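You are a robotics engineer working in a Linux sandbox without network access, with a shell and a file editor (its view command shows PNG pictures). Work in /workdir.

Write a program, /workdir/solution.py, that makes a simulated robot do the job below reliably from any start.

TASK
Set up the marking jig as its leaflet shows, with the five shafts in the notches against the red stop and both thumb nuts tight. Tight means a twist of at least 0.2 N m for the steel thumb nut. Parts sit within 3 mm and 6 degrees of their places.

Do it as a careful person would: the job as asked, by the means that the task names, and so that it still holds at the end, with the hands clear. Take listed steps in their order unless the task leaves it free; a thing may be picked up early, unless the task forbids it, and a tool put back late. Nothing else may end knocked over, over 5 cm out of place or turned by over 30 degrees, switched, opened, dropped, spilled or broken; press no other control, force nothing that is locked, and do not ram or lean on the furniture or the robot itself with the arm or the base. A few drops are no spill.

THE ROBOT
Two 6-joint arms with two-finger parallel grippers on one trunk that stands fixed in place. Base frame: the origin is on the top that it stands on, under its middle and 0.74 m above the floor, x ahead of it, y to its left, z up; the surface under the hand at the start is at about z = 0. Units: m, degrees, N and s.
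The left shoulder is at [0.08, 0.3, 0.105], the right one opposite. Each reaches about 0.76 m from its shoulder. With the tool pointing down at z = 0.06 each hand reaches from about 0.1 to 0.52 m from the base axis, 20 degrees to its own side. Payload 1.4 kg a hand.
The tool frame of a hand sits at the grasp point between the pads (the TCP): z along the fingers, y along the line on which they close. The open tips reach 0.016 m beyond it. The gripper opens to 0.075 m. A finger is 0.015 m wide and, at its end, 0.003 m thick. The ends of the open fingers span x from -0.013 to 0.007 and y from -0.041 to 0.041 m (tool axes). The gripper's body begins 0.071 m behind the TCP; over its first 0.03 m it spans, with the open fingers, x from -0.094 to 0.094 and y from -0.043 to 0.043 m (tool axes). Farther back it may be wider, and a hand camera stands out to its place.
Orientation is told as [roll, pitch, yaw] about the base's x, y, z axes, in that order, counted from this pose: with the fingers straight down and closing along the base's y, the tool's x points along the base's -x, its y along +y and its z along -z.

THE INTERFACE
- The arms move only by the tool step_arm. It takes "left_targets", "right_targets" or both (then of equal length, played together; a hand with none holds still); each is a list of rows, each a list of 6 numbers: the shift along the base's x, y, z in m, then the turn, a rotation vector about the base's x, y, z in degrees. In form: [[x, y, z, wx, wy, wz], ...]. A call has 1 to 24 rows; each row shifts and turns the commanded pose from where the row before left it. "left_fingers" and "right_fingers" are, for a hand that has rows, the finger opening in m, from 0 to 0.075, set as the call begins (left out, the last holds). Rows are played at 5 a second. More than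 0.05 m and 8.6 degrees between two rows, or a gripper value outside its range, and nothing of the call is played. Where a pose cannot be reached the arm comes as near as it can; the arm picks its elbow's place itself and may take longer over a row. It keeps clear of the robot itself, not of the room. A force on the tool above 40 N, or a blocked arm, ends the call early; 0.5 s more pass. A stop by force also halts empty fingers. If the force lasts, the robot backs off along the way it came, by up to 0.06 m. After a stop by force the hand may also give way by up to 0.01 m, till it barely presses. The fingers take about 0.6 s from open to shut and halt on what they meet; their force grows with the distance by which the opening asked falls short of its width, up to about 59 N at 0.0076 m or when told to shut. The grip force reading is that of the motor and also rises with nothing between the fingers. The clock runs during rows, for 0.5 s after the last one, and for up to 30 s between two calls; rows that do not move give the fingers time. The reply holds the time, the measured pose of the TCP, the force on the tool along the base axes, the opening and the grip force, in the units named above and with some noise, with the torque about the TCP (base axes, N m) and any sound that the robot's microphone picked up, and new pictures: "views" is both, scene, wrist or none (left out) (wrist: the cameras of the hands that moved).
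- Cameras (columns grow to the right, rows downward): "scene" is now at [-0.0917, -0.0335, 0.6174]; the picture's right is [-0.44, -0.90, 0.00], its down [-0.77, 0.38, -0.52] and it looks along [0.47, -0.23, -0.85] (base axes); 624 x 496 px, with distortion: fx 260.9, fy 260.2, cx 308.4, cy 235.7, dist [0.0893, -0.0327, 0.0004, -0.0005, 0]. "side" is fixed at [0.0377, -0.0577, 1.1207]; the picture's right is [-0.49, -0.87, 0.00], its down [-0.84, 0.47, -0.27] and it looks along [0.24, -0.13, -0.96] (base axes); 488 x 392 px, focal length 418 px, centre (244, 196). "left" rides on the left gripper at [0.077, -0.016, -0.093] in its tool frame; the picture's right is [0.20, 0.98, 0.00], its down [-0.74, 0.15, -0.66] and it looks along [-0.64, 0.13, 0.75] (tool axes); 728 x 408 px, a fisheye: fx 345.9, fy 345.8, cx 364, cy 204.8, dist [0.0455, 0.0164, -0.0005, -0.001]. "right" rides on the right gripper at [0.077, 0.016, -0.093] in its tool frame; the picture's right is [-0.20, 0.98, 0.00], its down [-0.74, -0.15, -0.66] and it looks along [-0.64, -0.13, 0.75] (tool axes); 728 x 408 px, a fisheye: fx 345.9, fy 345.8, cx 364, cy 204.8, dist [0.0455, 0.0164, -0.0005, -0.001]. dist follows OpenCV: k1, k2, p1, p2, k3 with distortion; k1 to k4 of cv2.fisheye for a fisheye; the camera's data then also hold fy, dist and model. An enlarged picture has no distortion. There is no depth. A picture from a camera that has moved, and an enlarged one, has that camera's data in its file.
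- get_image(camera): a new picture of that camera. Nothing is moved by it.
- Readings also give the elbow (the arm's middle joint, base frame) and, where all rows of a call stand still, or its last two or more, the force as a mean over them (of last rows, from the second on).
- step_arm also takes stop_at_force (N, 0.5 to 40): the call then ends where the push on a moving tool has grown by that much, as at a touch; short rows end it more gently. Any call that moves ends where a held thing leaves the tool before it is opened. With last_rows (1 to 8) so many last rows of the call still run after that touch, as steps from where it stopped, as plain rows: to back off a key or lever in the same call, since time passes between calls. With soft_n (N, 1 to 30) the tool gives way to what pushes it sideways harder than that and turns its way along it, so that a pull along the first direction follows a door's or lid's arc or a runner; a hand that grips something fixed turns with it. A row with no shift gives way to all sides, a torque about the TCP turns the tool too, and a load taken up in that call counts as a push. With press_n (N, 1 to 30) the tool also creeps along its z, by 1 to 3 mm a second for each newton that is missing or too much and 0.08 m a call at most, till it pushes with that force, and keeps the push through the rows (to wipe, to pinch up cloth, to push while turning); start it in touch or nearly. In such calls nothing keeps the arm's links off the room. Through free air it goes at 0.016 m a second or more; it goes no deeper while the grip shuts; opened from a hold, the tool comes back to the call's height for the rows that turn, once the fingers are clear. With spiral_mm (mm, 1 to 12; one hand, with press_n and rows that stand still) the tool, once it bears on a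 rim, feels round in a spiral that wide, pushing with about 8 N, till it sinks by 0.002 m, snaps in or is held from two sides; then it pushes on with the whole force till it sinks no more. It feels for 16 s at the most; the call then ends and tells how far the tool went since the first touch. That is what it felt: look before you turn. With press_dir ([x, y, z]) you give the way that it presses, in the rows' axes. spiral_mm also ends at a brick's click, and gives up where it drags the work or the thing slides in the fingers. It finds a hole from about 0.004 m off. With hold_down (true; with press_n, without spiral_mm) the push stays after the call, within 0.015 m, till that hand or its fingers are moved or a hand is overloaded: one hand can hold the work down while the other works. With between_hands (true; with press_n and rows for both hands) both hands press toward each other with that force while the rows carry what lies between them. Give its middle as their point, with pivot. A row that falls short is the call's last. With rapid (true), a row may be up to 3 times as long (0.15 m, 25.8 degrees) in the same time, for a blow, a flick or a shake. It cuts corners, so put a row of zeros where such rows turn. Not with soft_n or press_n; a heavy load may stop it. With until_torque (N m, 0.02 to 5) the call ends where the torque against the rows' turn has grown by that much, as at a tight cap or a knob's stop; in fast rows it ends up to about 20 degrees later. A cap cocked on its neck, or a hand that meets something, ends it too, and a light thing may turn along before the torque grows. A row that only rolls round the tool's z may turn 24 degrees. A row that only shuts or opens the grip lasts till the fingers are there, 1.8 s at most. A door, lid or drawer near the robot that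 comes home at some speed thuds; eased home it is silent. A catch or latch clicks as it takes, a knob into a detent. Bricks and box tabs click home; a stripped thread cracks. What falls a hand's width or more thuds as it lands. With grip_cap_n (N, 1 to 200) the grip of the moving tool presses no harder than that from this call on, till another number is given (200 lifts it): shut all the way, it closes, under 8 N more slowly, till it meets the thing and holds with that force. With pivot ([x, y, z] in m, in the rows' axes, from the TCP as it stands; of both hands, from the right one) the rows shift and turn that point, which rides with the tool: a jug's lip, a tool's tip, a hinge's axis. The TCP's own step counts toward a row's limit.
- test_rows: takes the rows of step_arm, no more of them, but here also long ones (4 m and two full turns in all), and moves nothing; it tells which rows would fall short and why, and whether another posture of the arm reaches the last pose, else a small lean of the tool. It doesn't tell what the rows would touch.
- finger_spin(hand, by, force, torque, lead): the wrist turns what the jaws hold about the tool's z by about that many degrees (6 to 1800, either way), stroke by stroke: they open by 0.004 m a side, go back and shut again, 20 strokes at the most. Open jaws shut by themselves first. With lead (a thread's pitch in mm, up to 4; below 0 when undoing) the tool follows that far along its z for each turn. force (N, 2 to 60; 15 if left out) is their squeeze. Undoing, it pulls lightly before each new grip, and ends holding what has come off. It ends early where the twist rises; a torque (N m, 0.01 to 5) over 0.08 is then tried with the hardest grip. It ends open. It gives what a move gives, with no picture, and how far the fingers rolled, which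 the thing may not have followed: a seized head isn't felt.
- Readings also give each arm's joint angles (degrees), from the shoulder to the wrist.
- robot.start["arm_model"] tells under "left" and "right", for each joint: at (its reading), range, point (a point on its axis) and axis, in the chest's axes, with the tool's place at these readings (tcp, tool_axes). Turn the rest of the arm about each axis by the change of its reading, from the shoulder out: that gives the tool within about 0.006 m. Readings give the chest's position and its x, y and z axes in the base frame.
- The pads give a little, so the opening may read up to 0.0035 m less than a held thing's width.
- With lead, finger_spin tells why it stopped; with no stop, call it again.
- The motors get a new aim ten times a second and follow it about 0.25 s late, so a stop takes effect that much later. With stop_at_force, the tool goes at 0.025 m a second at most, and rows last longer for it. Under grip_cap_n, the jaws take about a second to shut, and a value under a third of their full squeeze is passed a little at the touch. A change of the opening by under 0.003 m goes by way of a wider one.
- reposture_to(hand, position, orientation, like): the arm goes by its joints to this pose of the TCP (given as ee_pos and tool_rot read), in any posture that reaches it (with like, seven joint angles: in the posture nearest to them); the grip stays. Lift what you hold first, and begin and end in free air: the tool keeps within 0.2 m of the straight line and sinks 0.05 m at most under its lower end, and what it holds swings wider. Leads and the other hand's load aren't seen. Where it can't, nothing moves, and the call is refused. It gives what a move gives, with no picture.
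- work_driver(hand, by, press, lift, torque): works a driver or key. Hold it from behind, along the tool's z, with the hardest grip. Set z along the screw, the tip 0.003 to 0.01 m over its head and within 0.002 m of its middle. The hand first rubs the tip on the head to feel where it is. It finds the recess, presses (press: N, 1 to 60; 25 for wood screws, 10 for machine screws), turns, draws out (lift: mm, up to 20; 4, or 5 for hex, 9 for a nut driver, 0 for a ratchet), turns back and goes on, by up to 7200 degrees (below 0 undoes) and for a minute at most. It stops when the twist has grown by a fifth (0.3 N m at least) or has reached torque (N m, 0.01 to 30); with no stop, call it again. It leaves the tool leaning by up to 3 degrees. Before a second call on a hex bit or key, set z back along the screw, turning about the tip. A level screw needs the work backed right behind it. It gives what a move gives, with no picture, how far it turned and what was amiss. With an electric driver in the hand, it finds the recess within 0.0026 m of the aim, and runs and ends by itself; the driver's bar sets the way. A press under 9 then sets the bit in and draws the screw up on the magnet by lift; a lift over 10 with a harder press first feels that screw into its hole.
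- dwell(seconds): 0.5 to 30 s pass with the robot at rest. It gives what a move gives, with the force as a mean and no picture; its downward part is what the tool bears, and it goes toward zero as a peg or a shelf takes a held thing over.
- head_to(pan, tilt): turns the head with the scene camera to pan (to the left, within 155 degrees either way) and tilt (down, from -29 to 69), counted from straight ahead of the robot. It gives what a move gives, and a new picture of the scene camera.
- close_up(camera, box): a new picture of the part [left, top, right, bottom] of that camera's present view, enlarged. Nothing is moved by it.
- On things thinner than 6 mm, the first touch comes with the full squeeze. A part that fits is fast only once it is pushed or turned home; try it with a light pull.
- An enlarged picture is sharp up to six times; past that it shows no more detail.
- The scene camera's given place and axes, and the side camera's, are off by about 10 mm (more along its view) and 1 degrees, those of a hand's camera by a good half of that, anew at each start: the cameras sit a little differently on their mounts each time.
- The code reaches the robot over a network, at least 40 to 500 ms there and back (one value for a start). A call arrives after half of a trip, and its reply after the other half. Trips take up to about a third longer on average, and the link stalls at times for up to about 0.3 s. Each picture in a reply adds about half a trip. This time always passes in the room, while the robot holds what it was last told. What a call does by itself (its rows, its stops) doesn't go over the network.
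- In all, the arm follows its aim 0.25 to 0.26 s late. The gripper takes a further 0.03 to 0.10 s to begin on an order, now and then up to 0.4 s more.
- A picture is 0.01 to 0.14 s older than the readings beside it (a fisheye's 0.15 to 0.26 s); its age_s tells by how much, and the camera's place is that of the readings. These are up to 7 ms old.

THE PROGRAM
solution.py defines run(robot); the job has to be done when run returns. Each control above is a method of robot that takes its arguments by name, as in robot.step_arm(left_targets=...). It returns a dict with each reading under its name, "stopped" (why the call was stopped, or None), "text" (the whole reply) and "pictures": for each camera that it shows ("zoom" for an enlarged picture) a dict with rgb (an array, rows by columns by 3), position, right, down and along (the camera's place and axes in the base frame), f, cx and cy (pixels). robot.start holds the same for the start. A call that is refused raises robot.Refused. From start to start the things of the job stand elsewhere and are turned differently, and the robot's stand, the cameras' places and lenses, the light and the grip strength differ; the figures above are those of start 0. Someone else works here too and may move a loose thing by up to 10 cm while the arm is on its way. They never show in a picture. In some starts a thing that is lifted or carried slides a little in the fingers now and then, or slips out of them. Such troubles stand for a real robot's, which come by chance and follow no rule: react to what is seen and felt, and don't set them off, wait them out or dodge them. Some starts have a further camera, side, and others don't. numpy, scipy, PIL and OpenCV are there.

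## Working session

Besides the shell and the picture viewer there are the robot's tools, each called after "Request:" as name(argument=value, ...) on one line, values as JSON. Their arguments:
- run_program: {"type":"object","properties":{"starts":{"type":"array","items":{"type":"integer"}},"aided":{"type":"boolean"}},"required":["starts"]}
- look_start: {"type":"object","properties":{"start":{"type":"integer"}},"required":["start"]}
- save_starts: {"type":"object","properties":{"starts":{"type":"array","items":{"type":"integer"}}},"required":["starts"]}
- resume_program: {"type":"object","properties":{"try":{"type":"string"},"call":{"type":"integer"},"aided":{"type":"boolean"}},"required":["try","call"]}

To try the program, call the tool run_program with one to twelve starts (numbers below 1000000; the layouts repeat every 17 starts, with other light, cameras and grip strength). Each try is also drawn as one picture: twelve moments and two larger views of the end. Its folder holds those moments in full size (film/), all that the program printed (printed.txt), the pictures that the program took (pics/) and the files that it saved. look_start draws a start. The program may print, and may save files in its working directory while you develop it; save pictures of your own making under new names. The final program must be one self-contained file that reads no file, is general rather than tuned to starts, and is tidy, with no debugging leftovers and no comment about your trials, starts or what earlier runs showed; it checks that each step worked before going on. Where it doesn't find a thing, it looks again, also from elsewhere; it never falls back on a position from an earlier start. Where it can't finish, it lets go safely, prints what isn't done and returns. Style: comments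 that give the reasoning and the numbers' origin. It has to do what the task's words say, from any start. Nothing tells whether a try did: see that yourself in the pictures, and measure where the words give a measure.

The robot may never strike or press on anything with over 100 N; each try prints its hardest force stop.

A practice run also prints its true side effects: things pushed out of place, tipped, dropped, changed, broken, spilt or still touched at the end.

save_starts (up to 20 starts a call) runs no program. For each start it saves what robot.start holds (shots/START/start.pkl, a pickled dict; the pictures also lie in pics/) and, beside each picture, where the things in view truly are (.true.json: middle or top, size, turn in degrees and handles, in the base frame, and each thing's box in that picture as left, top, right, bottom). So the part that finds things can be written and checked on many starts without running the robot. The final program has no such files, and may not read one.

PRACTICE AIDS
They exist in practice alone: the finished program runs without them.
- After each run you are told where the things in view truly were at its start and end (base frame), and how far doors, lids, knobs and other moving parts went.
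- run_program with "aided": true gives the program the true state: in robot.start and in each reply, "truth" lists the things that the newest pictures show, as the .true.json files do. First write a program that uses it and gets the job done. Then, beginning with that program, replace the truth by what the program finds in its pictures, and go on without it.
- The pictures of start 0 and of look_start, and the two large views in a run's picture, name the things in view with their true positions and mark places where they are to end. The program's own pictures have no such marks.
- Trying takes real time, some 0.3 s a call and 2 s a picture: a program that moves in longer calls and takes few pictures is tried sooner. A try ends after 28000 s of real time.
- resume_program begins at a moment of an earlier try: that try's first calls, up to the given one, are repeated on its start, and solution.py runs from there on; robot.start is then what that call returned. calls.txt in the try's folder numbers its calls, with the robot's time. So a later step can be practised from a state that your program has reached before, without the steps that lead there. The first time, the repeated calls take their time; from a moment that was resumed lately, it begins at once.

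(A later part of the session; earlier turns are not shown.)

View /workdir/runs/024_start76/film.png

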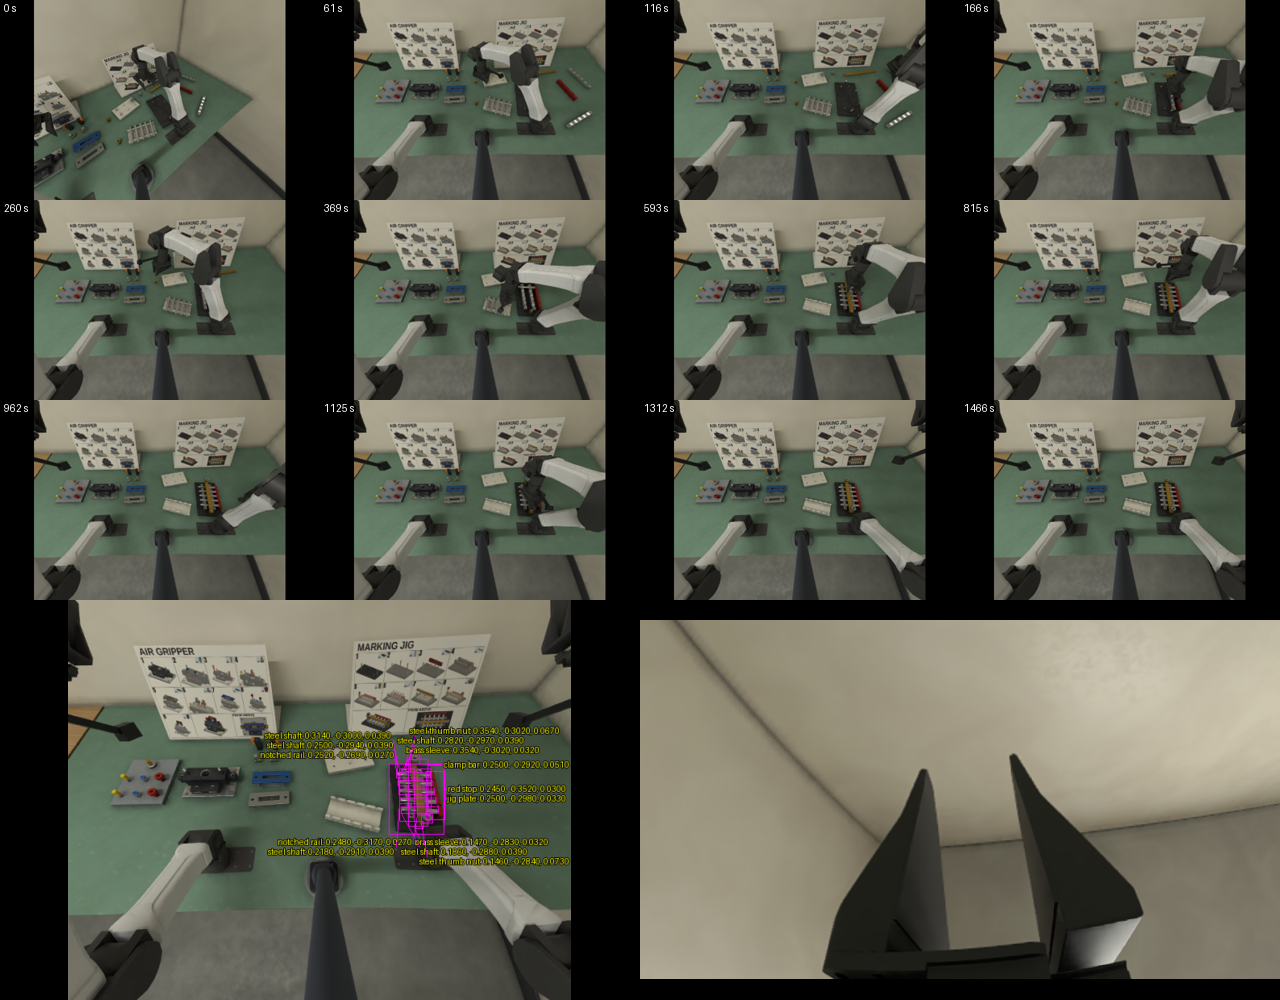

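```bash
cd /workdir && wc -l src/* && cat src/i_plan.py
```

```text
    94 src/a_geom.py
   149 src/b_shape.py
   112 src/c_shapes.py
   128 src/d_belief.py
   300 src/e_view.py
    54 src/f_arm.py
   248 src/g_rig.py
   412 src/h_bench.py
   227 src/i_plan.py
   102 src/j_move.py
   520 src/k_job.py
     6 src/z_run.py
  2352 total


# ---------------------------------------------------------------------------
# Planning: which hand takes a part, how, and whether it has to be put down on
# the way, to turn it over or to pass it to the other hand.
# ---------------------------------------------------------------------------

class Grip(NamedTuple):
    width: float     # mm
    spots: list      # the point of the part (x, z) that is held, the point of the pad (x, z) on it, the cost

    @property
    def opening(self):
        return (self.width + 2 * GAP) * MM


DEEP, TIP = (-1, 8), (1, 12)
GRIPS = {
    "dowel": Grip(8, [((0, 10), DEEP, 0), ((0, 12), TIP, 0.4), ((0, 10), (1, 13.5), 1),
                      ((0, 10), (-2, 14), 1.2)]),
    "sleeve": Grip(18, [((0, 7), DEEP, 0), ((0, 5), (-1, 9.5), 0.1), ((0, 7), TIP, 0.5)]),
    "nut": Grip(26, [((0, 4), (0, 9), 0), ((0, 3), (0, 11.5), 0.3), ((0, 2), (3, 11.5), 0.5),
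                     ((0, 2), (-2, 12), 0.5)]),
    "shaft": Grip(12, [((0, along), pad, (along / 30) ** 2 + cost) for along in (0, 12, 24, 36)
                       for pad, cost in (((1, 11.5), 0), ((1, 13), 0.3), ((-2, 13.5), 0.7))]),
    # A long part that is held off its middle tries to turn in the pads.
    "stop": Grip(15, [((along, 3), DEEP, (along / 25) ** 2) for along in (0, -15, 15, -30, 30)]),
    "rail": Grip(16, [((along, height), DEEP, (along / 25) ** 2 + 0.1 * (height + 0.5))
                      for along in (0, -16, 16, -32, 32) for height in (-0.5, 2.5)]),
    "bar": Grip(20, [((along, height), (1, 11.5), (along / 25) ** 2 + 0.3 * height)
                     for along in (0, -15, 15, -30, 30) for height in (0, 2)]),
}
GAP = 5    # mm between a pad and the part, as the fingers come and go


@functools.cache
def holds(kind):
    """The tool's poses in a part's frame, their costs, and the turns that leave the part as it is."""
    poses, costs = [], []
    for angle, ((x, z), (u, w), cost) in itertools.product(np.arange(-180, 180, 7.5), GRIPS[kind].spots):
        poses.append(pose((x * MM, 0, z * MM)) @ turned(1, angle * DEG) @ DOWN @ pose((-u * MM, 0, -w * MM)))
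        costs.append(cost)
    turns = turned(2, np.arange(0, 360, 15 if kind in RODS else 180) * DEG)
    if kind not in ("nut", "rail", "bar"):
        turns = np.concatenate([turns, turns @ turned(0, np.pi)])
    return np.array(poses), np.array(costs), turns


@functools.cache
def hand_points(opening):
    return np.vstack([fingers_shape(opening).skin(5 * MM), SHAPES["palm"].skin(16 * MM),
                      SHAPES["camera"].skin(16 * MM), SHAPES["wrist"].skin(45 * MM)])


def levelled(kind, T):
    """A rod is the same after any turn about its axis: this turns its y level."""
    return T @ turned(2, np.arctan2(T[2, 1], T[2, 0])) if kind in RODS else T


class Leg(NamedTuple):
    cost: float
    hand: Hand
    part: Body
    grip: np.ndarray      # the tool's pose in the part's frame
    goal: np.ndarray      # the part's pose when it is let go
    topple: np.ndarray    # how it then moves by itself on the bench; None if the goal is its seat


def sweeps(costs):
    """From the costs at each heading (the last axis but one), the worst on clockwise strokes of 0 to 12 headings."""
    return np.maximum.accumulate([np.roll(costs, steps, -2) for steps in range(13)])


class Planner:
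    LEG = 2.0    # what one more leg costs, where a lean of 40 degrees costs 1

    def __init__(self, bench, part):
        self.bench, self.part, self.kind, self.hands = bench, part, part.kind, bench.rig.hands
        self.terrain = bench.terrain(part)

    def rate(self, hand, tools, rise):
        """The cost of each pose of the tool; it must be reached from rise above."""
        costs, width = np.full(len(tools), np.inf), GRIPS[self.kind].width
        # The fingers come straight down, so they must close nearly level.
        some = np.flatnonzero((tools[:, 2, 2] < -np.cos(54 * DEG)) & (np.abs(tools[:, 2, 1]) < np.sin(18 * DEG)))
        q = hand.posture(tools[some])
        leeway = np.minimum(hand.leeway(tools[some]), hand.leeway(shifted(tools[some], rise * Z))).min(1)
        costs[some] = ((np.arccos(-tools[some, 2, 2].clip(-1, 1)) / (40 * DEG)) ** 2 + 8 * tools[some, 2, 1] ** 2
                       + 0.6 * np.maximum(1 - leeway / (8 * DEG), 0) ** 2 + 0.05 * q[:, 5] ** 2)
        costs[some[leeway < 0]] = np.inf
        # What went wrong once may have been chance. The oftener it did, the more another way is sought.
        costs += 0.25 * sum((np.linalg.norm(tools[:, :3, 3] - T[:3, 3], axis=1) < 25 * MM)
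                            & ((tools[:, :3, :3] * T[:3, :3]).sum((1, 2)) > 1 + 2 * np.cos(25 * DEG))
                            for which, T in self.bench.failures if which is hand) ** 2
        corners = np.vstack([fingers_shape(width).hull, SHAPES["palm"].hull, SHAPES["camera"].hull])
        some = np.flatnonzero(costs < np.inf)
        costs[some[self.terrain.room(apply(tools[some], corners), 2).min(1) < -0.5 * MM]] = np.inf
        some = np.flatnonzero(costs < np.inf)
        points = apply(tools[some], hand_points(width + 2 * GAP))
        # As a last resort the tips may graze what lies under them, since the arm is soft.
        for margin, height, cost in ((12, 0.9, 0.2), (6, 0.9, 0.8), (2, 0.9, 3), (2, -0.5, np.inf)):
            tight = self.terrain.room(points, margin).min(1) < height * MM
            some, points = some[tight], points[tight]
            costs[some] += cost
        return costs

    def fits(self, hand, tool, rise):
        """Whether a pose of the tool that has changed a little since it was planned will still do."""
        points = apply(tool, hand_points(GRIPS[self.kind].width + GAP))
        leeway = hand.leeway(np.array([tool, shifted(tool, rise * Z)])).min()
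        return leeway > -3 * DEG and self.terrain.room(points, -1).min() > -MM

    def table(self, T, rise):
        """The tool's poses on a part at T, by heading and hold, and their costs for each hand."""
        poses, _, turns = holds(self.kind)
        tools = levelled(self.kind, T) @ turns[:, None] @ poses
        return tools, np.array([self.rate(hand, tools.reshape(-1, 4, 4), rise).reshape(tools.shape[:2])
                                for hand in self.hands])

    def options(self, T, rise, turning=False):
        """For each hand and hold, the least cost of holding the part at T, and the tool's pose for that."""
        tools, costs = self.table(T, rise)
        if turning:
            costs = sweeps(costs)[2]
        return costs.min(1), tools[costs.argmin(1), np.arange(tools.shape[1])]

    def stroke(self, T):
        """The hand, its grip and the angle for turning a nut at T."""
        tools, costs = self.table(T, 0)
        # The shorter a stroke, the more of them it takes.
        costs = sweeps(costs + holds(self.kind)[1])[1:] + 6 / np.arange(1, 13)[:, None, None, None]
        best = np.unravel_index(costs.argmin(), costs.shape)
        if costs[best] == np.inf:
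            raise Trouble("no hand can turn the nut")
        return self.hands[best[1]], inverse(T) @ tools[best[2:]], (best[0] + 1) * 15 * DEG

    def spots(self):
        """Free places on the bench: two for both hands and two for each."""
        terrain = self.bench.terrain()
        spots = np.array([(x, y, 0) for x in np.arange(0.1, 0.5, 0.01) for y in np.arange(-0.5, 0.5, 0.01)])
        radii = np.array([np.linalg.norm(spots - hand.arm.base, axis=1) for hand in self.hands])
        awkward = np.maximum(np.abs(radii - 0.33) - 0.1, 0)
        # The fingers want 7 cm of bare bench around them, a leaning wrist 20 cm to what is tall.
        bare, open_ = (terrain.away(height)[tuple(terrain.cells(spots))] * MM for height in (0, 150))
        room, chosen = np.minimum(bare, 0.07) + 0.3 * np.minimum(open_, 0.2), []
        for merit in (room - awkward.max(0), room - awkward[0], room - awkward[1]) * 2:
            for spot in chosen:
                merit = np.where(np.linalg.norm(spots - spot, axis=1) < 0.06, -1, merit)
            chosen.append(spots[merit.argmax()])
        return chosen

    def stations(self):
        """Poses in which the part may be let go on the bench, each with that in which it ends."""
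        shape, found = self.part.shape, []
        for spot, (tilt, ends) in itertools.product(self.spots(), RESTS.get(self.kind, [(0, 0)])):
            round_ = self.kind in RODS and tilt % 180 == 0
            for heading in [0] if round_ else range(0, 360 if self.kind == "nut" else 180, 30):
                pair = [turned(2, heading * DEG) @ turned(1, angle * DEG) for angle in (tilt, ends)]
                pair = [shifted(T, spot - apply(T, shape.hull)[:, 2].min() * Z) for T in pair]
                if self.terrain.room(apply(pair[0], shape.skin(6 * MM)), 12).min() > -MM:
                    found.append(pair)
        return found

    def picks(self):
        return self.options(self.part.T, 25 * MM)

    def arrival(self, seat):
        """As options, at the seat. Fitting is finer work than taking, so what is awkward there counts more.

        If need be, a sleeve is let go some mm early and slides down the rest of its stud.
        """
        costs, tools = np.inf, 0
        for early in (0, 15, 30) if seat.kind == "sleeve" else (0,):
            T = shifted(self.bench.plate.T @ seat.T, early * MM * Z)
            rates, poses = self.options(T, (seat.travel + 8 - early) * MM, seat.kind == "nut")
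            rates = 1.5 * rates + early / 7
            costs, tools = np.minimum(rates, costs), np.where((rates <= costs)[..., None, None], poses, tools)
        return costs, tools

    def leg(self, drops, onward, topples):
        """The best first leg to one of drops, from where it costs onward to the end."""
        totals = self.picks[0] + holds(self.kind)[1] + np.array([costs for costs, _ in drops]) + onward[:, None, None]
        drop, side, hold = np.unravel_index(totals.argmin(), totals.shape)
        grip = inverse(self.part.T) @ self.picks[1][side, hold]
        goal = drops[drop][1][side, hold] @ inverse(grip)
        return Leg(totals.min(), self.hands[side], self.part, grip, goal, topples[drop])

    def direct(self, seat):
        return self.leg([self.arrival(seat)], np.zeros(1), [None])

    def roundabout(self, seat=None):
        """The first leg of the cheapest way over up to three stations; with no seat, of the way to any."""
        if self.picks[0].min() == np.inf or not self.stations:
            return Leg(np.inf, None, self.part, None, None, None)
        drops, onward = [self.options(T, 15 * MM) for T, _ in self.stations], np.zeros(len(self.stations))
        stays = [np.allclose(T, ends) for T, ends in self.stations]
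        drops = [(costs + 0.5 * (not stay), tools) for (costs, tools), stay in zip(drops, stays)]    # else it may roll
        if seat:
            again = np.array([drop[0] if stay else self.options(ends, 25 * MM)[0] for drop, stay, (_, ends)
                              in zip(drops, stays, self.stations)]) + holds(self.kind)[1] + self.LEG
            between = np.array([(again + costs).min((1, 2)) for costs, _ in drops]).T
            onward = (again + self.arrival(seat)[0]).min((1, 2))
            for _ in range(2):
                onward = np.minimum(onward, (between + onward).min(1))
        return self.leg(drops, onward, [ends @ inverse(T) for T, ends in self.stations])

    def aside(self, hand):
        """The leg that puts down what hand holds, however it has come to lie in the fingers."""
        grip, legs = inverse(self.part.local), []
        for T, ends in self.stations:
            goals = T @ holds(self.kind)[2]
            costs = self.rate(hand, goals @ grip, 15 * MM)
            legs.append(Leg(costs.min(), hand, self.part, grip, goals[costs.argmin()], ends @ inverse(T)))
        # Failing all else, it goes down as it hangs.
        spot = min(self.spots(), key=lambda spot: abs(np.linalg.norm(spot - hand.arm.base) - 0.33))
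        tool = shifted(turned(2, np.arctan2(*(spot - hand.arm.base)[1::-1])) @ DOWN, spot)
        depth = max(-apply(tool @ self.part.local, self.part.shape.hull)[:, 2].min(), 18 * MM)
        legs.append(Leg(1e3, hand, self.part, grip, shifted(tool, depth * Z) @ self.part.local, np.eye(4)))
        return min(legs, key=lambda leg: leg.cost)


# The tilts at which a rod may be let go, and at which it then ends. A sleeve rights itself from 30 degrees. A nut's
# centre of mass lies 2.5 mm toward its head: it rights itself from 32, and from under 118 falls onto hub and rim.
RESTS = {"dowel": [(0, 0), (90, 90)], "sleeve": [(0, 0), (18, 0), (90, 90)], "shaft": [(90, 90)],
         "nut": [(0, 0), (18, 0), (104, 58), (180, 180)]}
```

```bash
cd /workdir && cat src/j_move.py
```

```text
# ---------------------------------------------------------------------------
# Getting about. One arm works at a time; the other is folded up out of the
# head's view.
# ---------------------------------------------------------------------------

FOLDED = np.array([0, -54, 102, 22, 0, 0]) * DEG
DRAWN_IN = np.array([0, -20, 110, 60, 0, 0]) * DEG    # the hand near its shoulder, a quarter of a metre up


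def swivelled(posture, q):
    return np.r_[q[0], posture[1:5], q[5]]


def raised(hand, T, rise):
    """The posture with the tool rise over T. Higher up, the wrist's range makes it lean outward."""
    wrist = (apply(T, WRIST) - hand.arm.base) * [1, 1, 0]
    out, nearest = unit(wrist), min(np.linalg.norm(wrist), 0.2)
    for lean in np.arange(0, 80, 2) * DEG:
        leaning = twisted(T, np.r_[rise * Z - 0.03 * lean * out, lean * np.cross(out, Z)])
        # The wrist must keep off the swivel's axis, or the arm would swing round.
        leaning = shifted(leaning, max(nearest - (apply(leaning, WRIST) - hand.arm.base) @ out, 0) * out)
        if hand.leeway(leaning)[:4].min() > -2 * DEG:
            break
    return hand.aim(leaning).clip(LOWEST - 3 * DEG, HIGHEST + [0, 0, 0, 3 * DEG, 0, DEG])


def plumb(hand, T, low, high):
    """The postures on the way from low over T to high over it."""
    return [raised(hand, T, rise) for rise in np.linspace(low, high, int(abs(high - low) / 0.025) + 2)]


class Pilot:
    def __init__(self, bench):
        self.bench, self.rig = bench, bench.rig

    @staticmethod
    def outline(hand):
        """Points all over the hand and what it holds, in the tool's frame."""
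        points = hand_points(10 * int(hand.width / MM / 10 + 1))
        return np.vstack([points, apply(hand.held.local, hand.held.shape.skin(6 * MM))]) if hand.held else points

    def safest(self, hand, ways):
        """The first of ways that is clear, else the clearest. Each is a way up, across and down.

        Till the hand has seen the bench it keeps farther off.
        """
        doubt = hand.motion(hand.T[:3, 3])[:3]
        margins = (3, 12 if np.trace(doubt @ self.rig.belief.P @ doubt.T) < (12 * MM) ** 2 else 25)
        terrain, rated = self.bench.terrain(), []
        for up, across, down in ways:
            postures = np.vstack([np.linspace(a, b, int(np.abs(b - a).max() / (2 * DEG)) + 2)
                                  for a, b in itertools.pairwise(up[-1:] + across + down[:1])])
            links = hand.stand @ np.array(hand.arm.links(postures + hand.errors[:6]))
            points = np.hstack([apply(links[-1], self.outline(hand)), apply(links[2], SHAPES["elbow"].hull)])
            risks = [(terrain.room(points, margin).min(1) < margin * MM).sum() for margin in margins]
            rated.append((risks, up[1:] + across + down))
            if not any(risks):
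                break
        return hand.rows(min(rated, key=lambda way: way[0])[1])

    def climb(self, hand, T, height):
        """How far the tool must rise from T for its lowest point to be at height."""
        return max(height - apply(T, self.outline(hand))[:, 2].min(), 0)

    def travel(self, hand, T, rise, opening=None):
        """Up, across at the lowest height that is clear, and down to rise over T."""
        def ways():
            for height in np.arange(0.04, 0.2, 0.02):
                up = plumb(hand, hand.T, 0, self.climb(hand, hand.T, height))
                down = plumb(hand, T, max(self.climb(hand, T, height), rise), rise)
                yield up, [], down
            for posture in (DRAWN_IN, FOLDED):
                yield up, [swivelled(posture, q) for q in (up[-1], down[0])], down

        self.fold(*[other for other in self.rig.hands if other is not hand])
        if self.folded(hand):
            self.rig.play({hand: hand.rows([DRAWN_IN])}, opening)
        self.rig.play({hand: self.safest(hand, ways()) + [STILL]}, opening)
        hand.strain[:] = 0
        if np.linalg.norm(hand.T[:3, 3] - hand.tool(raised(hand, T, rise))[:3, 3]) > 35 * MM:
            raise Trouble(f"the {hand.name} hand did not get there")

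    @staticmethod
    def folded(hand):
        return np.abs(hand.q - FOLDED).max() < 12 * DEG

    def fold(self, *hands):
        def ways(hand):
            for posture, height in itertools.product((DRAWN_IN, FOLDED), np.arange(0.06, 0.2, 0.02)):
                up = plumb(hand, hand.T, 0, self.climb(hand, hand.T, height))
                yield up, [swivelled(posture, up[-1])], [posture, FOLDED]

        rows = {hand: self.safest(hand, ways(hand)) for hand in hands if not self.folded(hand)}
        if rows:
            self.rig.play(rows)
        for hand in rows:
            hand.strain[:] = 0
            if not self.folded(hand):    # it has stuck where it keeps clear of itself, so it goes by its joints
                hand.reposture(DRAWN_IN)
                self.rig.play({hand: hand.rows([FOLDED])})
```

```bash
cd /workdir && cat src/k_job.py src/z_run.py
```

```text
# ---------------------------------------------------------------------------
# The job.
# ---------------------------------------------------------------------------

def ends(kind, T):
    """The corners of a part at T; of a rod, which may turn about its axis, the two ends of that."""
    return apply(T, SHAPES[kind].hull * ([0, 0, 1] if kind in RODS else 1))


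def nearest(part, T):
    """Of all poses in which part would be the same as at T, the one nearest to its own."""
    return max(T @ holds(part.kind)[2], key=lambda same: np.sum(same[:3, :3] * part.T[:3, :3]))


def misfit(part, T):
    """How far the part's ends are from where they are at T."""
    return np.linalg.norm(ends(part.kind, part.T) - ends(part.kind, nearest(part, T)), axis=1).max()


DOWNWARD = [0, 0, -1]


class Job:
    ATTEMPTS = 14    # for one seat; passing a part on or turning it over takes up to four
    TWIST = 0.42     # N m

    def __init__(self, robot):
        self.rig = Rig(robot)
        self.belief, self.bench = self.rig.belief, Bench(self.rig)
        self.pilot = Pilot(self.bench)
        self.tight = set()        # the seats of the nuts that have borne the twist
        self.rehearsed = set()    # the hands that have seen the jig from near
        self.attempted = []       # the hands and tool poses of the present attempt
        self.surveyed = False     # whether that attempt began with a look over the whole bench

    # -- looking --

    def survey(self, pan=0, kinds=KINDS):
        self.pilot.fold(*self.rig.hands)
        view = self.rig.head.overview(pan)
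        self.bench.survey(view, kinds)
        if pan == 0:
            self.bench.chart(view)

    def seek(self, kind):
        """Looks for a missing thing with the head, ahead and aside, then from above with the hands' cameras."""
        known = len(self.bench.all(kind))
        for pan in (0, -35, 35):
            self.survey(pan, ("plate", kind))
            if len(self.bench.all(kind)) > known:
                return
        for hand, swivel, reach in itertools.product(self.rig.hands, range(-70, 71, 35), (0.2, 0.36)):
            tool = pose(hand.arm.base) @ turned(2, swivel * DEG) @ pose((reach, 0, 0.12)) @ DOWN
            if self.bench.terrain().room(apply(tool, hand_points(40)), 25).min() > 25 * MM:
                self.pilot.travel(hand, tool, 0, WIDE)
                picture = hand.picture()
                self.bench.orient(View(picture, hand, hand.mount), None)
                self.bench.discover(Overview([picture], hand, hand.mount @ inverse(camera_pose(picture))), kind)
                if len(self.bench.all(kind)) > known:
                    return
        raise Trouble(f"no {kind} is in sight")

    def look(self, hand, target=None, identify=False):
        """A picture by the hand's camera. It tells where the hand is, and how the held part lies in it."""
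        view, part = hand.view(), hand.held
        if part:
            self.feel(hand, part)
            if identify and part.kind == "nut":
                self.bench.identify(view, part)
            self.belief.loosen(part, spread((0.3, 0.05, 0.5), (0.2, 1, 0.2)))
            # It slips in the plane of the pads, and mostly downward.
            slip = spread((1.2, 0.3, 1.2), (0.5, 5, 0.5), hand.T[:3, :3]) + spread((0, 0, 4), 0)
            seen = self.bench.sight(view, part, 0.45, slip)
            if seen.support < 0.45 and seen.count > 60 and self.bench.sight(view, part, 0.45, 9 * slip).support < 0.45:
                raise Trouble(f"the {part.kind} is not seen in the fingers")
        if not self.bench.orient(view, target):
            raise Trouble("the things under the hand are not as they were")
        return view

    def shows(self, view, thing, drift, jump):
        """Whether view shows the thing, give or take its usual drift or a rare jump."""
        self.belief.rehang(thing, thing.parent, drift)
        return self.bench.sight(view, thing, 0.45, jump).support >= 0.45

    def look_at_jig(self, hand):
        plate = self.bench.plate
        view = self.look(hand, plate)
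        if not self.shows(view, plate, spread(0.3, 0.1), spread((6, 6, 0.5), (0.2, 0.2, 3))):
            raise Trouble("the plate is not where it was")
        return view

    def look_at(self, hand, part):
        view = self.look(hand, part)
        if part.kind == "nut":
            self.bench.identify(view, part)
        if not self.shows(view, part, spread((1.2, 1.2, 0.3), (0.4, 0.4, 1)), spread((8, 8, 1.5), (4, 4, 10))):
            self.bench.disbelieve(part)
            raise Trouble(f"the {part.kind} is not where it was")

    @staticmethod
    def feel(hand, part):
        """The pads give by up to 3.5 mm."""
        if not -4.5 < hand.width / MM - GRIPS[part.kind].width < 2.5:
            raise Trouble(f"the fingers are {hand.width / MM:.0f} mm apart on the {part.kind}")

    # -- taking and setting down --

    def approach(self, hand, part, grip):
        """Brings the open hand to 25 mm over its grip. False if the looks on the way call for another grip."""
        planned = part.T @ grip
        self.pilot.travel(hand, planned, 0.08, GRIPS[part.kind].opening)
        for near in (False, True):
            if near:
                hand.play(hand.rows([raised(hand, part.T @ grip, 25 * MM)]) + [STILL])
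            self.look_at(hand, part)
            changed = np.linalg.norm(twist_to(planned, part.T @ grip)[3:]) > 15 * DEG
            if changed or not near and self.bench.stale and not self.surveyed:
                return False
        return Planner(self.bench, part).fits(hand, part.T @ grip, 20 * MM)

    def grasp(self, hand, part, tool):
        hand.settle(tool, 1.5 * MM)
        hand.grip(0)
        try:
            self.feel(hand, part)
        except Trouble:
            self.withdraw(hand, hand.width + 2 * GAP * MM)
            raise

    @staticmethod
    def withdraw(hand, opening):
        hand.grip(opening)
        hand.forget(1, 1.5 * hand.SLACK)
        hand.play(hand.rows(plumb(hand, hand.T, 0, 35 * MM)[1:], 0.6) + [STILL])

    def fast(self, hand):
        """Whether a light pull leaves the held part where it is; else the hand ends some 10 mm higher.

        The arm pulls with about 0.4 N for each mm that it is sent on, half that when the hand leans, and
        the long parts weigh 4 N. At the end of a joint's range it does not rise either, but does not pull.
        """
        start, sent = hand.T[2, 3], 0
        for pull in (20 * MM if hand.held.kind in RODS else 30 * MM, 15 * MM):
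            pulls, sent = self.lower(hand, -pull)[hand.name + "_ft_force"][2] < -4, sent + pull
            if hand.T[2, 3] - start > 3.5 * MM:
                return False
            if pulls:
                break
        self.lower(hand, sent - 4 * MM)
        return pulls

    def lift(self, hand):
        """Lifts the held part by 25 mm, unless it is fast where it is."""
        part, goal = hand.held, hand.tool(raised(hand, hand.T, 25 * MM))
        if self.fast(hand):
            self.let_go(hand)
            for seat in SEATS:
                if seat.kind == part.kind == "nut" and misfit(part, self.bench.plate.T @ seat.T) < 12 * MM:
                    self.put_on_stud(part, seat)
            raise Trouble(f"the {part.kind} does not come away")
        hand.settle(goal, 4 * MM)

    def pick(self, hand, part, grip):
        hand.settle(shifted(part.T @ grip, 25 * MM * Z), 3 * MM)
        self.grasp(hand, part, part.T @ grip)
        self.belief.rehang(part, hand, spread((0.3, 1.2, 0.3), (1.5, 1, 1), hand.T[:3, :3]))
        hand.held = part
        for turret in self.bench.turrets:    # what rises within 8 cm of its axis is caught, so it is drawn out first
            out = min((apply(part.T, part.shape.skin(6 * MM)) - turret.T[:3, 3]) * [1, 1, 0], key=np.linalg.norm)
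            if np.linalg.norm(out) < 90 * MM and not self.bench.on_plate(part):
                hand.slide(shifted(hand.T, 100 * MM * unit(out) - out + 10 * MM * Z), 0.25)
        self.lift(hand)
        hand.forget(1, 1.5 * hand.SLACK)
        if part.kind == "dowel":    # over the board it is easily mistaken for the hole it has left
            self.feel(hand, part)
        else:
            self.look(hand, identify=True)

    def let_go(self, hand):
        part, hand.held = hand.held, None
        self.belief.rehang(part, None, spread(0.7, 1))
        self.withdraw(hand, max(GRIPS[part.kind].opening, hand.width + GAP * MM))

    def set_down(self, leg):
        hand, part = leg.hand, leg.part
        self.pilot.travel(hand, leg.goal @ inverse(part.local), 0.05)
        self.look(hand)
        hand.settle(shifted(leg.goal, 8 * MM * Z) @ inverse(part.local), MM)
        self.lower(hand, 10 * MM)
        self.let_go(hand)
        part.T = leg.topple @ nearest(part, leg.goal)
        self.look_at(hand, part)

    # -- fitting --

    def hover(self, hand, local):
        """Brings the held part to this pose in the plate's frame.

        Friction leaves it about 1 mm off, by chance, so it takes tries.
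        """
        part = hand.held
        for tolerance in (None, 2, None, 0.8, 0.8, 1, 1, 1.3, 1.3, 1.6):
            goal = self.bench.plate.T @ local
            off = np.linalg.norm((ends(part.kind, part.T) - ends(part.kind, goal)) * [1, 1, 0.4], axis=1).max() / MM
            if tolerance is None:
                self.look_at_jig(hand)
            elif off > 8 and 1 <= tolerance < 2:
                raise Trouble(f"the {part.kind} is held up over the jig")
            elif off > tolerance:
                hand.slide(goal @ inverse(part.local))

    @staticmethod
    def lower(hand, depth):
        return hand.slide(shifted(hand.T, -depth * Z), 0.25)

    @staticmethod
    def press(hand, force, **options):
        hand.play([STILL] * 4, press_n=force, press_dir=DOWNWARD, **options)

    def bring(self, hand, local, rise):
        """Carries the held part to rise over a pose in the plate's frame."""
        part, plate = hand.held, self.bench.plate
        self.pilot.travel(hand, plate.T @ local @ inverse(part.local), rise + 0.035)
        self.hover(hand, shifted(local, rise * Z))
        if not Planner(self.bench, part).fits(hand, plate.T @ local @ inverse(part.local), 0):
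            raise Trouble(f"the {part.kind} does not fit as it lies in the fingers")

    def insert(self, hand, local, seat):
        """Sets the held part into its holes or onto its pins, as far down as local."""
        part, plate = hand.held, self.bench.plate
        early = local[2, 3] - seat.T[2, 3]
        travel = seat.travel * MM - early

        def height():
            return (inverse(plate.T) @ part.T)[2, 3] - local[2, 3]

        def height_when_in():
            """A camera leaves doubt along its line of sight; what is in its holes is not off sideways."""
            off, doubt = part.at - (plate.T @ local)[:3, 3], self.belief.between(part, plate)
            return height() - doubt[2, :2] @ np.linalg.solve(doubt[:2, :2] + (0.4 * MM) ** 2 * np.eye(2), off[:2])

        self.bring(hand, local, travel + 4 * MM)
        for _ in range(3):
            self.lower(hand, min(height() + 2 * MM, 13 * MM))
            for options in ({"force": 6}, {"force": 10, "spiral_mm": 4}):
                if height() > travel - 4 * MM:
                    self.press(hand, **options)
            if height() < travel - 4 * MM:
                if height() > 2 * MM:
                    self.lower(hand, height())
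                if early > 5 * MM:
                    return
                for force in (5, 14):
                    self.press(hand, force)
                    hand.forget(1, 2 * hand.SLACK)    # the push bends the arm
                    self.look_at_jig(hand)
                    if height_when_in() < 2.5 * MM:
                        return
            hand.relax()
            hand.settle(shifted(hand.T, (travel + 8 * MM - height()) * Z), 3 * MM)
            self.hover(hand, shifted(local, (travel + 4 * MM) * Z))
        raise Trouble(f"the {part.kind} does not go home")

    def lay(self, hand, local):
        """Lays the held shaft into its notches. It meets the stop just before, since friction in
        the notches would hold it against the soft arm."""
        toward = self.bench.plate.T[:3, 1]
        self.bring(hand, shifted(local, -6 * MM * Y), 6 * MM)
        hand.slide(shifted(hand.T, -3 * MM * Z), 0.15)
        # Sent 3 mm too far, the arm pushes with about 1 N; more would tilt the stop on its dowels.
        gap = ((self.bench.plate.T @ local)[:3, 3] - hand.held.at) @ toward
        hand.slide(shifted(hand.T, (gap + 3 * MM) * toward), 0.15)
        hand.slide(shifted(hand.T, -6 * MM * Z), 0.15)

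    def sits(self, part, seat):
        """Takes the part as fitted if it is seen well within the task's 3 mm of its seat.

        A shaft has to reach the stop too, which has a millimetre of play on its dowels.
        """
        plate = self.bench.plate
        short = part.kind == "shaft" and apply(inverse(plate.T), part.at)[1] < seat.T[1, 3] - 1.5 * MM
        if part.kind != "nut" and misfit(part, plate.T @ seat.T) < 2.5 * MM and not short:
            self.belief.rehang(part, plate, spread(0.1, 0.1))
            part.seat = seat
        return bool(part.seat)

    def confirm(self, hand, part, seat):
        """Looks at a part that was let go in its seat. There it can only be a little off, or too high."""
        plate = self.bench.plate
        part.parent, part.T = plate, nearest(part, plate.T @ seat.T)
        self.belief.enrol(part, spread(0.1, 0.1))
        drift = spread((0.7, 2 if part.kind == "shaft" else 0.7, 2), 0.7, plate.T[:3, :3])
        if not self.shows(self.look(hand, part), part, drift, spread(3, 4)):
            self.bench.remove(part)
            raise Trouble(f"the {part.kind} is not in its seat")
        self.sits(part, seat)

    # -- the thumb nuts --

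    def swing(self, hand, seat, angle, **options):
        """Turns the tool about the seat's stud; below 0 is clockwise."""
        stud = self.bench.plate.T @ seat.T
        count = int(abs(angle) / (7.9 * DEG)) + 1
        tools = stud @ turned(2, np.linspace(0, angle, count + 1)[1:]) @ inverse(stud) @ hand.T
        return hand.play(hand.rows([hand.aim(T) for T in tools], 1.15) + [STILL], **options)

    def start_nut(self, hand, local, seat):
        """Sets the held nut on the tip of its stud and turns it a little, till the thread holds it."""
        nut, rise = hand.held, (seat.travel + 4) * MM
        self.bring(hand, local, rise)
        for options in ({}, {}, {"spiral_mm": 3}, {}, {"spiral_mm": 4}):
            self.lower(hand, 7 * MM)
            self.press(hand, 3, **options)
            self.swing(hand, seat, -30 * DEG, press_n=3, press_dir=DOWNWARD)
            if self.fast(hand):
                self.let_go(hand)
                self.put_on_stud(nut, seat)
                return
            self.lower(hand, -8 * MM)
            self.swing(hand, seat, 30 * DEG)
            self.hover(hand, shifted(local, rise * Z))
        raise Trouble("the nut does not catch its thread")

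    def put_on_stud(self, nut, seat):
        nut.seat, nut.parent, nut.local = seat, self.bench.plate, shifted(seat.T, seat.travel * MM * Z)
        self.belief.enrol(nut, spread((0.1, 0.1, 1), 0.1))

    def wring(self, hand, seat, angle):
        """Turns the nut on in small steps, and returns the twist that it is read to bear.

        Up to 0.15 N m of that is the joints' friction, so TWIST leaves room over the task's 0.2. The pads
        slip round a tight nut at about as much, and would creep off it in a longer stroke.
        """
        twists = [0]
        while np.mean(twists[-2:]) < self.TWIST and 6 * DEG * len(twists) <= min(angle, 45 * DEG):
            twists.append(self.swing(hand, seat, -6 * DEG)[hand.name + "_ft_torque"][2])
        return np.mean(twists[-2:])

    def tighten(self, nut, seat):
        """Runs the nut down stroke by stroke. The strokes go round the stud, so the hand may lean."""
        hand, grip, angle = Planner(self.bench, nut).stroke(nut.T)

        def height():
            """Over its seat, by a new look."""
            if not self.shows(self.look_at_jig(hand), nut, spread((0.02, 0.02, 1), 0.02), spread((0.3, 0.3, 3), 0.3)):
                raise Trouble("the nut is not seen on its stud")
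            return nut.local[2, 3] - seat.T[2, 3]

        self.attempted += [(hand, nut.T @ grip)]
        self.pilot.travel(hand, nut.T @ grip, 0.06, GRIPS["nut"].opening)
        height()
        hand.settle(shifted(nut.T @ grip, 25 * MM * Z), 3 * MM)
        left, snug = height(), nut.local[2, 3] - seat.T[2, 3] < 0.5 * MM
        for done in np.arange(0, 9 * 360 * DEG, angle):    # the thread is six turns long
            self.grasp(hand, nut, nut.T @ grip)
            start, twist = hand.T, 0
            if snug:
                twist = self.wring(hand, seat, angle)
                snug = twist > 0.25
            else:
                snug = bool(self.swing(hand, seat, -angle, until_torque=0.3)["stopped"])
            hand.grip(GRIPS["nut"].opening)
            if twist >= self.TWIST and left < 2.5 * MM:
                self.tight.add(seat)
                break
            self.swing(hand, seat, np.linalg.norm(twist_to(hand.T, start)[3:]))
            left = height()
            if done > 3 * 360 * DEG and left > (seat.travel - 1) * MM:
                nut.seat = None    # it never caught, and is to be set on anew
                break
            if twist >= self.TWIST and left >= 2.5 * MM:
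                raise Trouble("the nut binds before it is down")
        self.withdraw(hand, GRIPS["nut"].opening)

    # -- the order of things --

    def plan(self, seat):
        """The next leg: of a part for this seat, or of one that is in the way."""
        bench, home = self.bench, self.bench.plate.T @ seat.T
        if not any(part.kind == seat.kind for part in bench.loose):
            self.seek(seat.kind)
        wanted = [part for part in bench.loose if part.kind == seat.kind]
        strays = [part for part in bench.loose if bench.on_plate(part)]
        there = [part for part in wanted if misfit(part, home) < 10 * MM]
        waiting = [part for part in strays if part in wanted and any(
            other.kind == part.kind and misfit(part, bench.plate.T @ other.T) < 10 * MM for other in SEATS)]
        fallen = [part for part in strays if part not in waiting]
        neighbours = [other for other in bench.loose if any(
            other is not part and part.shape.distance(apply(inverse(part.T) @ other.T, other.shape.skin(4 * MM))).min()
            < 30 * MM for part in wanted)]
        for parts, goal in (([part for part in fallen if part not in wanted], None), (there, seat),
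                            ([part for part in fallen if part in wanted], seat),
                            ([part for part in wanted if part not in waiting], seat),
                            ([other for part in wanted for other in bench.burdens(part)], None),
                            (neighbours, None)):
            planners = [Planner(bench, part) for part in parts if not bench.burdens(part)]
            legs = [planner.direct(goal) for planner in planners if goal]
            if all(leg.cost > Planner.LEG + 0.8 for leg in legs):
                legs += [planner.roundabout(goal) for planner in planners]
            if any(leg.cost < np.inf for leg in legs):
                return min(legs, key=lambda leg: leg.cost)
        if bench.embolden(wanted):
            return self.plan(seat)
        raise Trouble(f"no hand can get at a {seat.kind}")

    def carry_out(self, leg, seat):
        hand, part = leg.hand, leg.part
        local = inverse(self.bench.plate.T) @ leg.goal
        if leg.topple is None and hand not in self.rehearsed:
            # Till a hand has been there, its joints' offsets leave it open whether it reaches the seat.
            self.rehearsed.add(hand)
            self.pilot.travel(hand, leg.goal @ leg.grip, 0.07, GRIPS[part.kind].opening)
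            self.look_at_jig(hand)
            return
        self.attempted += [(hand, part.T @ leg.grip)]
        if not self.approach(hand, part, leg.grip) or part.kind == seat.kind and self.sits(part, seat):
            return
        self.pick(hand, part, leg.grip)
        self.attempted += [(hand, leg.goal @ leg.grip)]
        if leg.topple is not None:
            self.set_down(leg)
        elif part.kind == "nut":
            self.start_nut(hand, local, seat)
        else:
            if part.kind == "shaft":
                self.lay(hand, local)
            else:
                self.insert(hand, local, seat)
            self.let_go(hand)
            self.confirm(hand, part, seat)

    def unload(self, hand):
        """Puts down whatever the hand still holds, however that has come to lie in the fingers."""
        part = hand.held
        with contextlib.suppress(Trouble):    # if the part has fallen out, the robot tells that by a stop
            hand.grip(0)
        if hand.width < 2 * MM:
            hand.held = None
            self.bench.remove(part)
            return
        self.lift(hand)
        leg = Planner(self.bench, part).aside(hand)
        self.pilot.travel(hand, leg.goal @ leg.grip, 0.04)
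        if not self.bench.orient(hand.view(), None):
            raise Trouble("the free place is not as it was")
        # A long part may hang askew. The pads bear 0.4 N m, so 8 N on its end turn it flat.
        hand.play([STILL] * 24, press_n=2 if part.kind in RODS else 8, press_dir=DOWNWARD)
        self.let_go(hand)
        self.bench.remove(part)

    def free_hands(self):
        for hand in self.rig.hands:
            try:
                hand.relax()
                if hand.held:
                    self.unload(hand)
            except Trouble:
                if hand.held:
                    self.survey()
                    self.unload(hand)
        self.pilot.fold(*self.rig.hands)

    def recover(self):
        """Frees the hands and looks at everything anew."""
        self.free_hands()
        for hand in self.rig.hands:
            if hand.mount is hand.nominal and not hand.calibrate():
                self.pilot.travel(hand, hand.tool(DRAWN_IN), 0)
                if not hand.calibrate():
                    raise Trouble(f"the {hand.name} camera does not see its fingers")
        self.survey()
        if not self.bench.all("plate"):
            self.seek("plate")
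        self.bench.stale = False

    def occupant(self, seat):
        return next((part for part in self.bench.things if part.seat == seat), None)

    def undone(self, seats=SEATS):
        return [seat for seat in seats if not self.occupant(seat) or seat.kind == "nut" and seat not in self.tight]

    def fill(self, seats):
        """Works at the first seat that is not done, till all are or one has had all its attempts."""
        attempts = collections.Counter()
        while self.undone(seats) and attempts[seat := self.undone(seats)[0]] < self.ATTEMPTS:
            attempts[seat] += 1
            self.attempted, self.surveyed = [], self.bench.stale
            try:
                if self.bench.stale:
                    self.recover()
                if self.occupant(seat):
                    self.tighten(self.occupant(seat), seat)
                else:
                    self.carry_out(self.plan(seat), seat)
            except Trouble as trouble:
                print(f"At the {seat.kind}: {trouble}.")
                self.bench.failures += self.attempted[-1:]
                self.bench.stale = True
        return not self.undone(seats)

    def work(self):
        if self.fill([seat for seat in SEATS if seat.kind not in ("bar", "nut")]):
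            for shaft in self.bench.all("shaft"):    # one may have been nudged as the next was laid
                shaft.seat = None
            if self.fill(SEATS):
                self.tight.remove(SEATS[-2])    # the second nut may have eased the first
                self.fill(SEATS)

    def finish(self):
        """Leaves the hands empty and clear, and tells what is not done."""
        try:
            self.free_hands()
        except Trouble as trouble:
            print(f"While clearing the hands: {trouble}.")
        for kind, count in collections.Counter(seat.kind for seat in self.undone()).items():
            print(f"Not done: {count} x {kind}.")
        if not self.undone():
            print("The jig is set up and both nuts are tight.")


def run(robot):
    job = Job(robot)
    job.work()
    job.finish()
```

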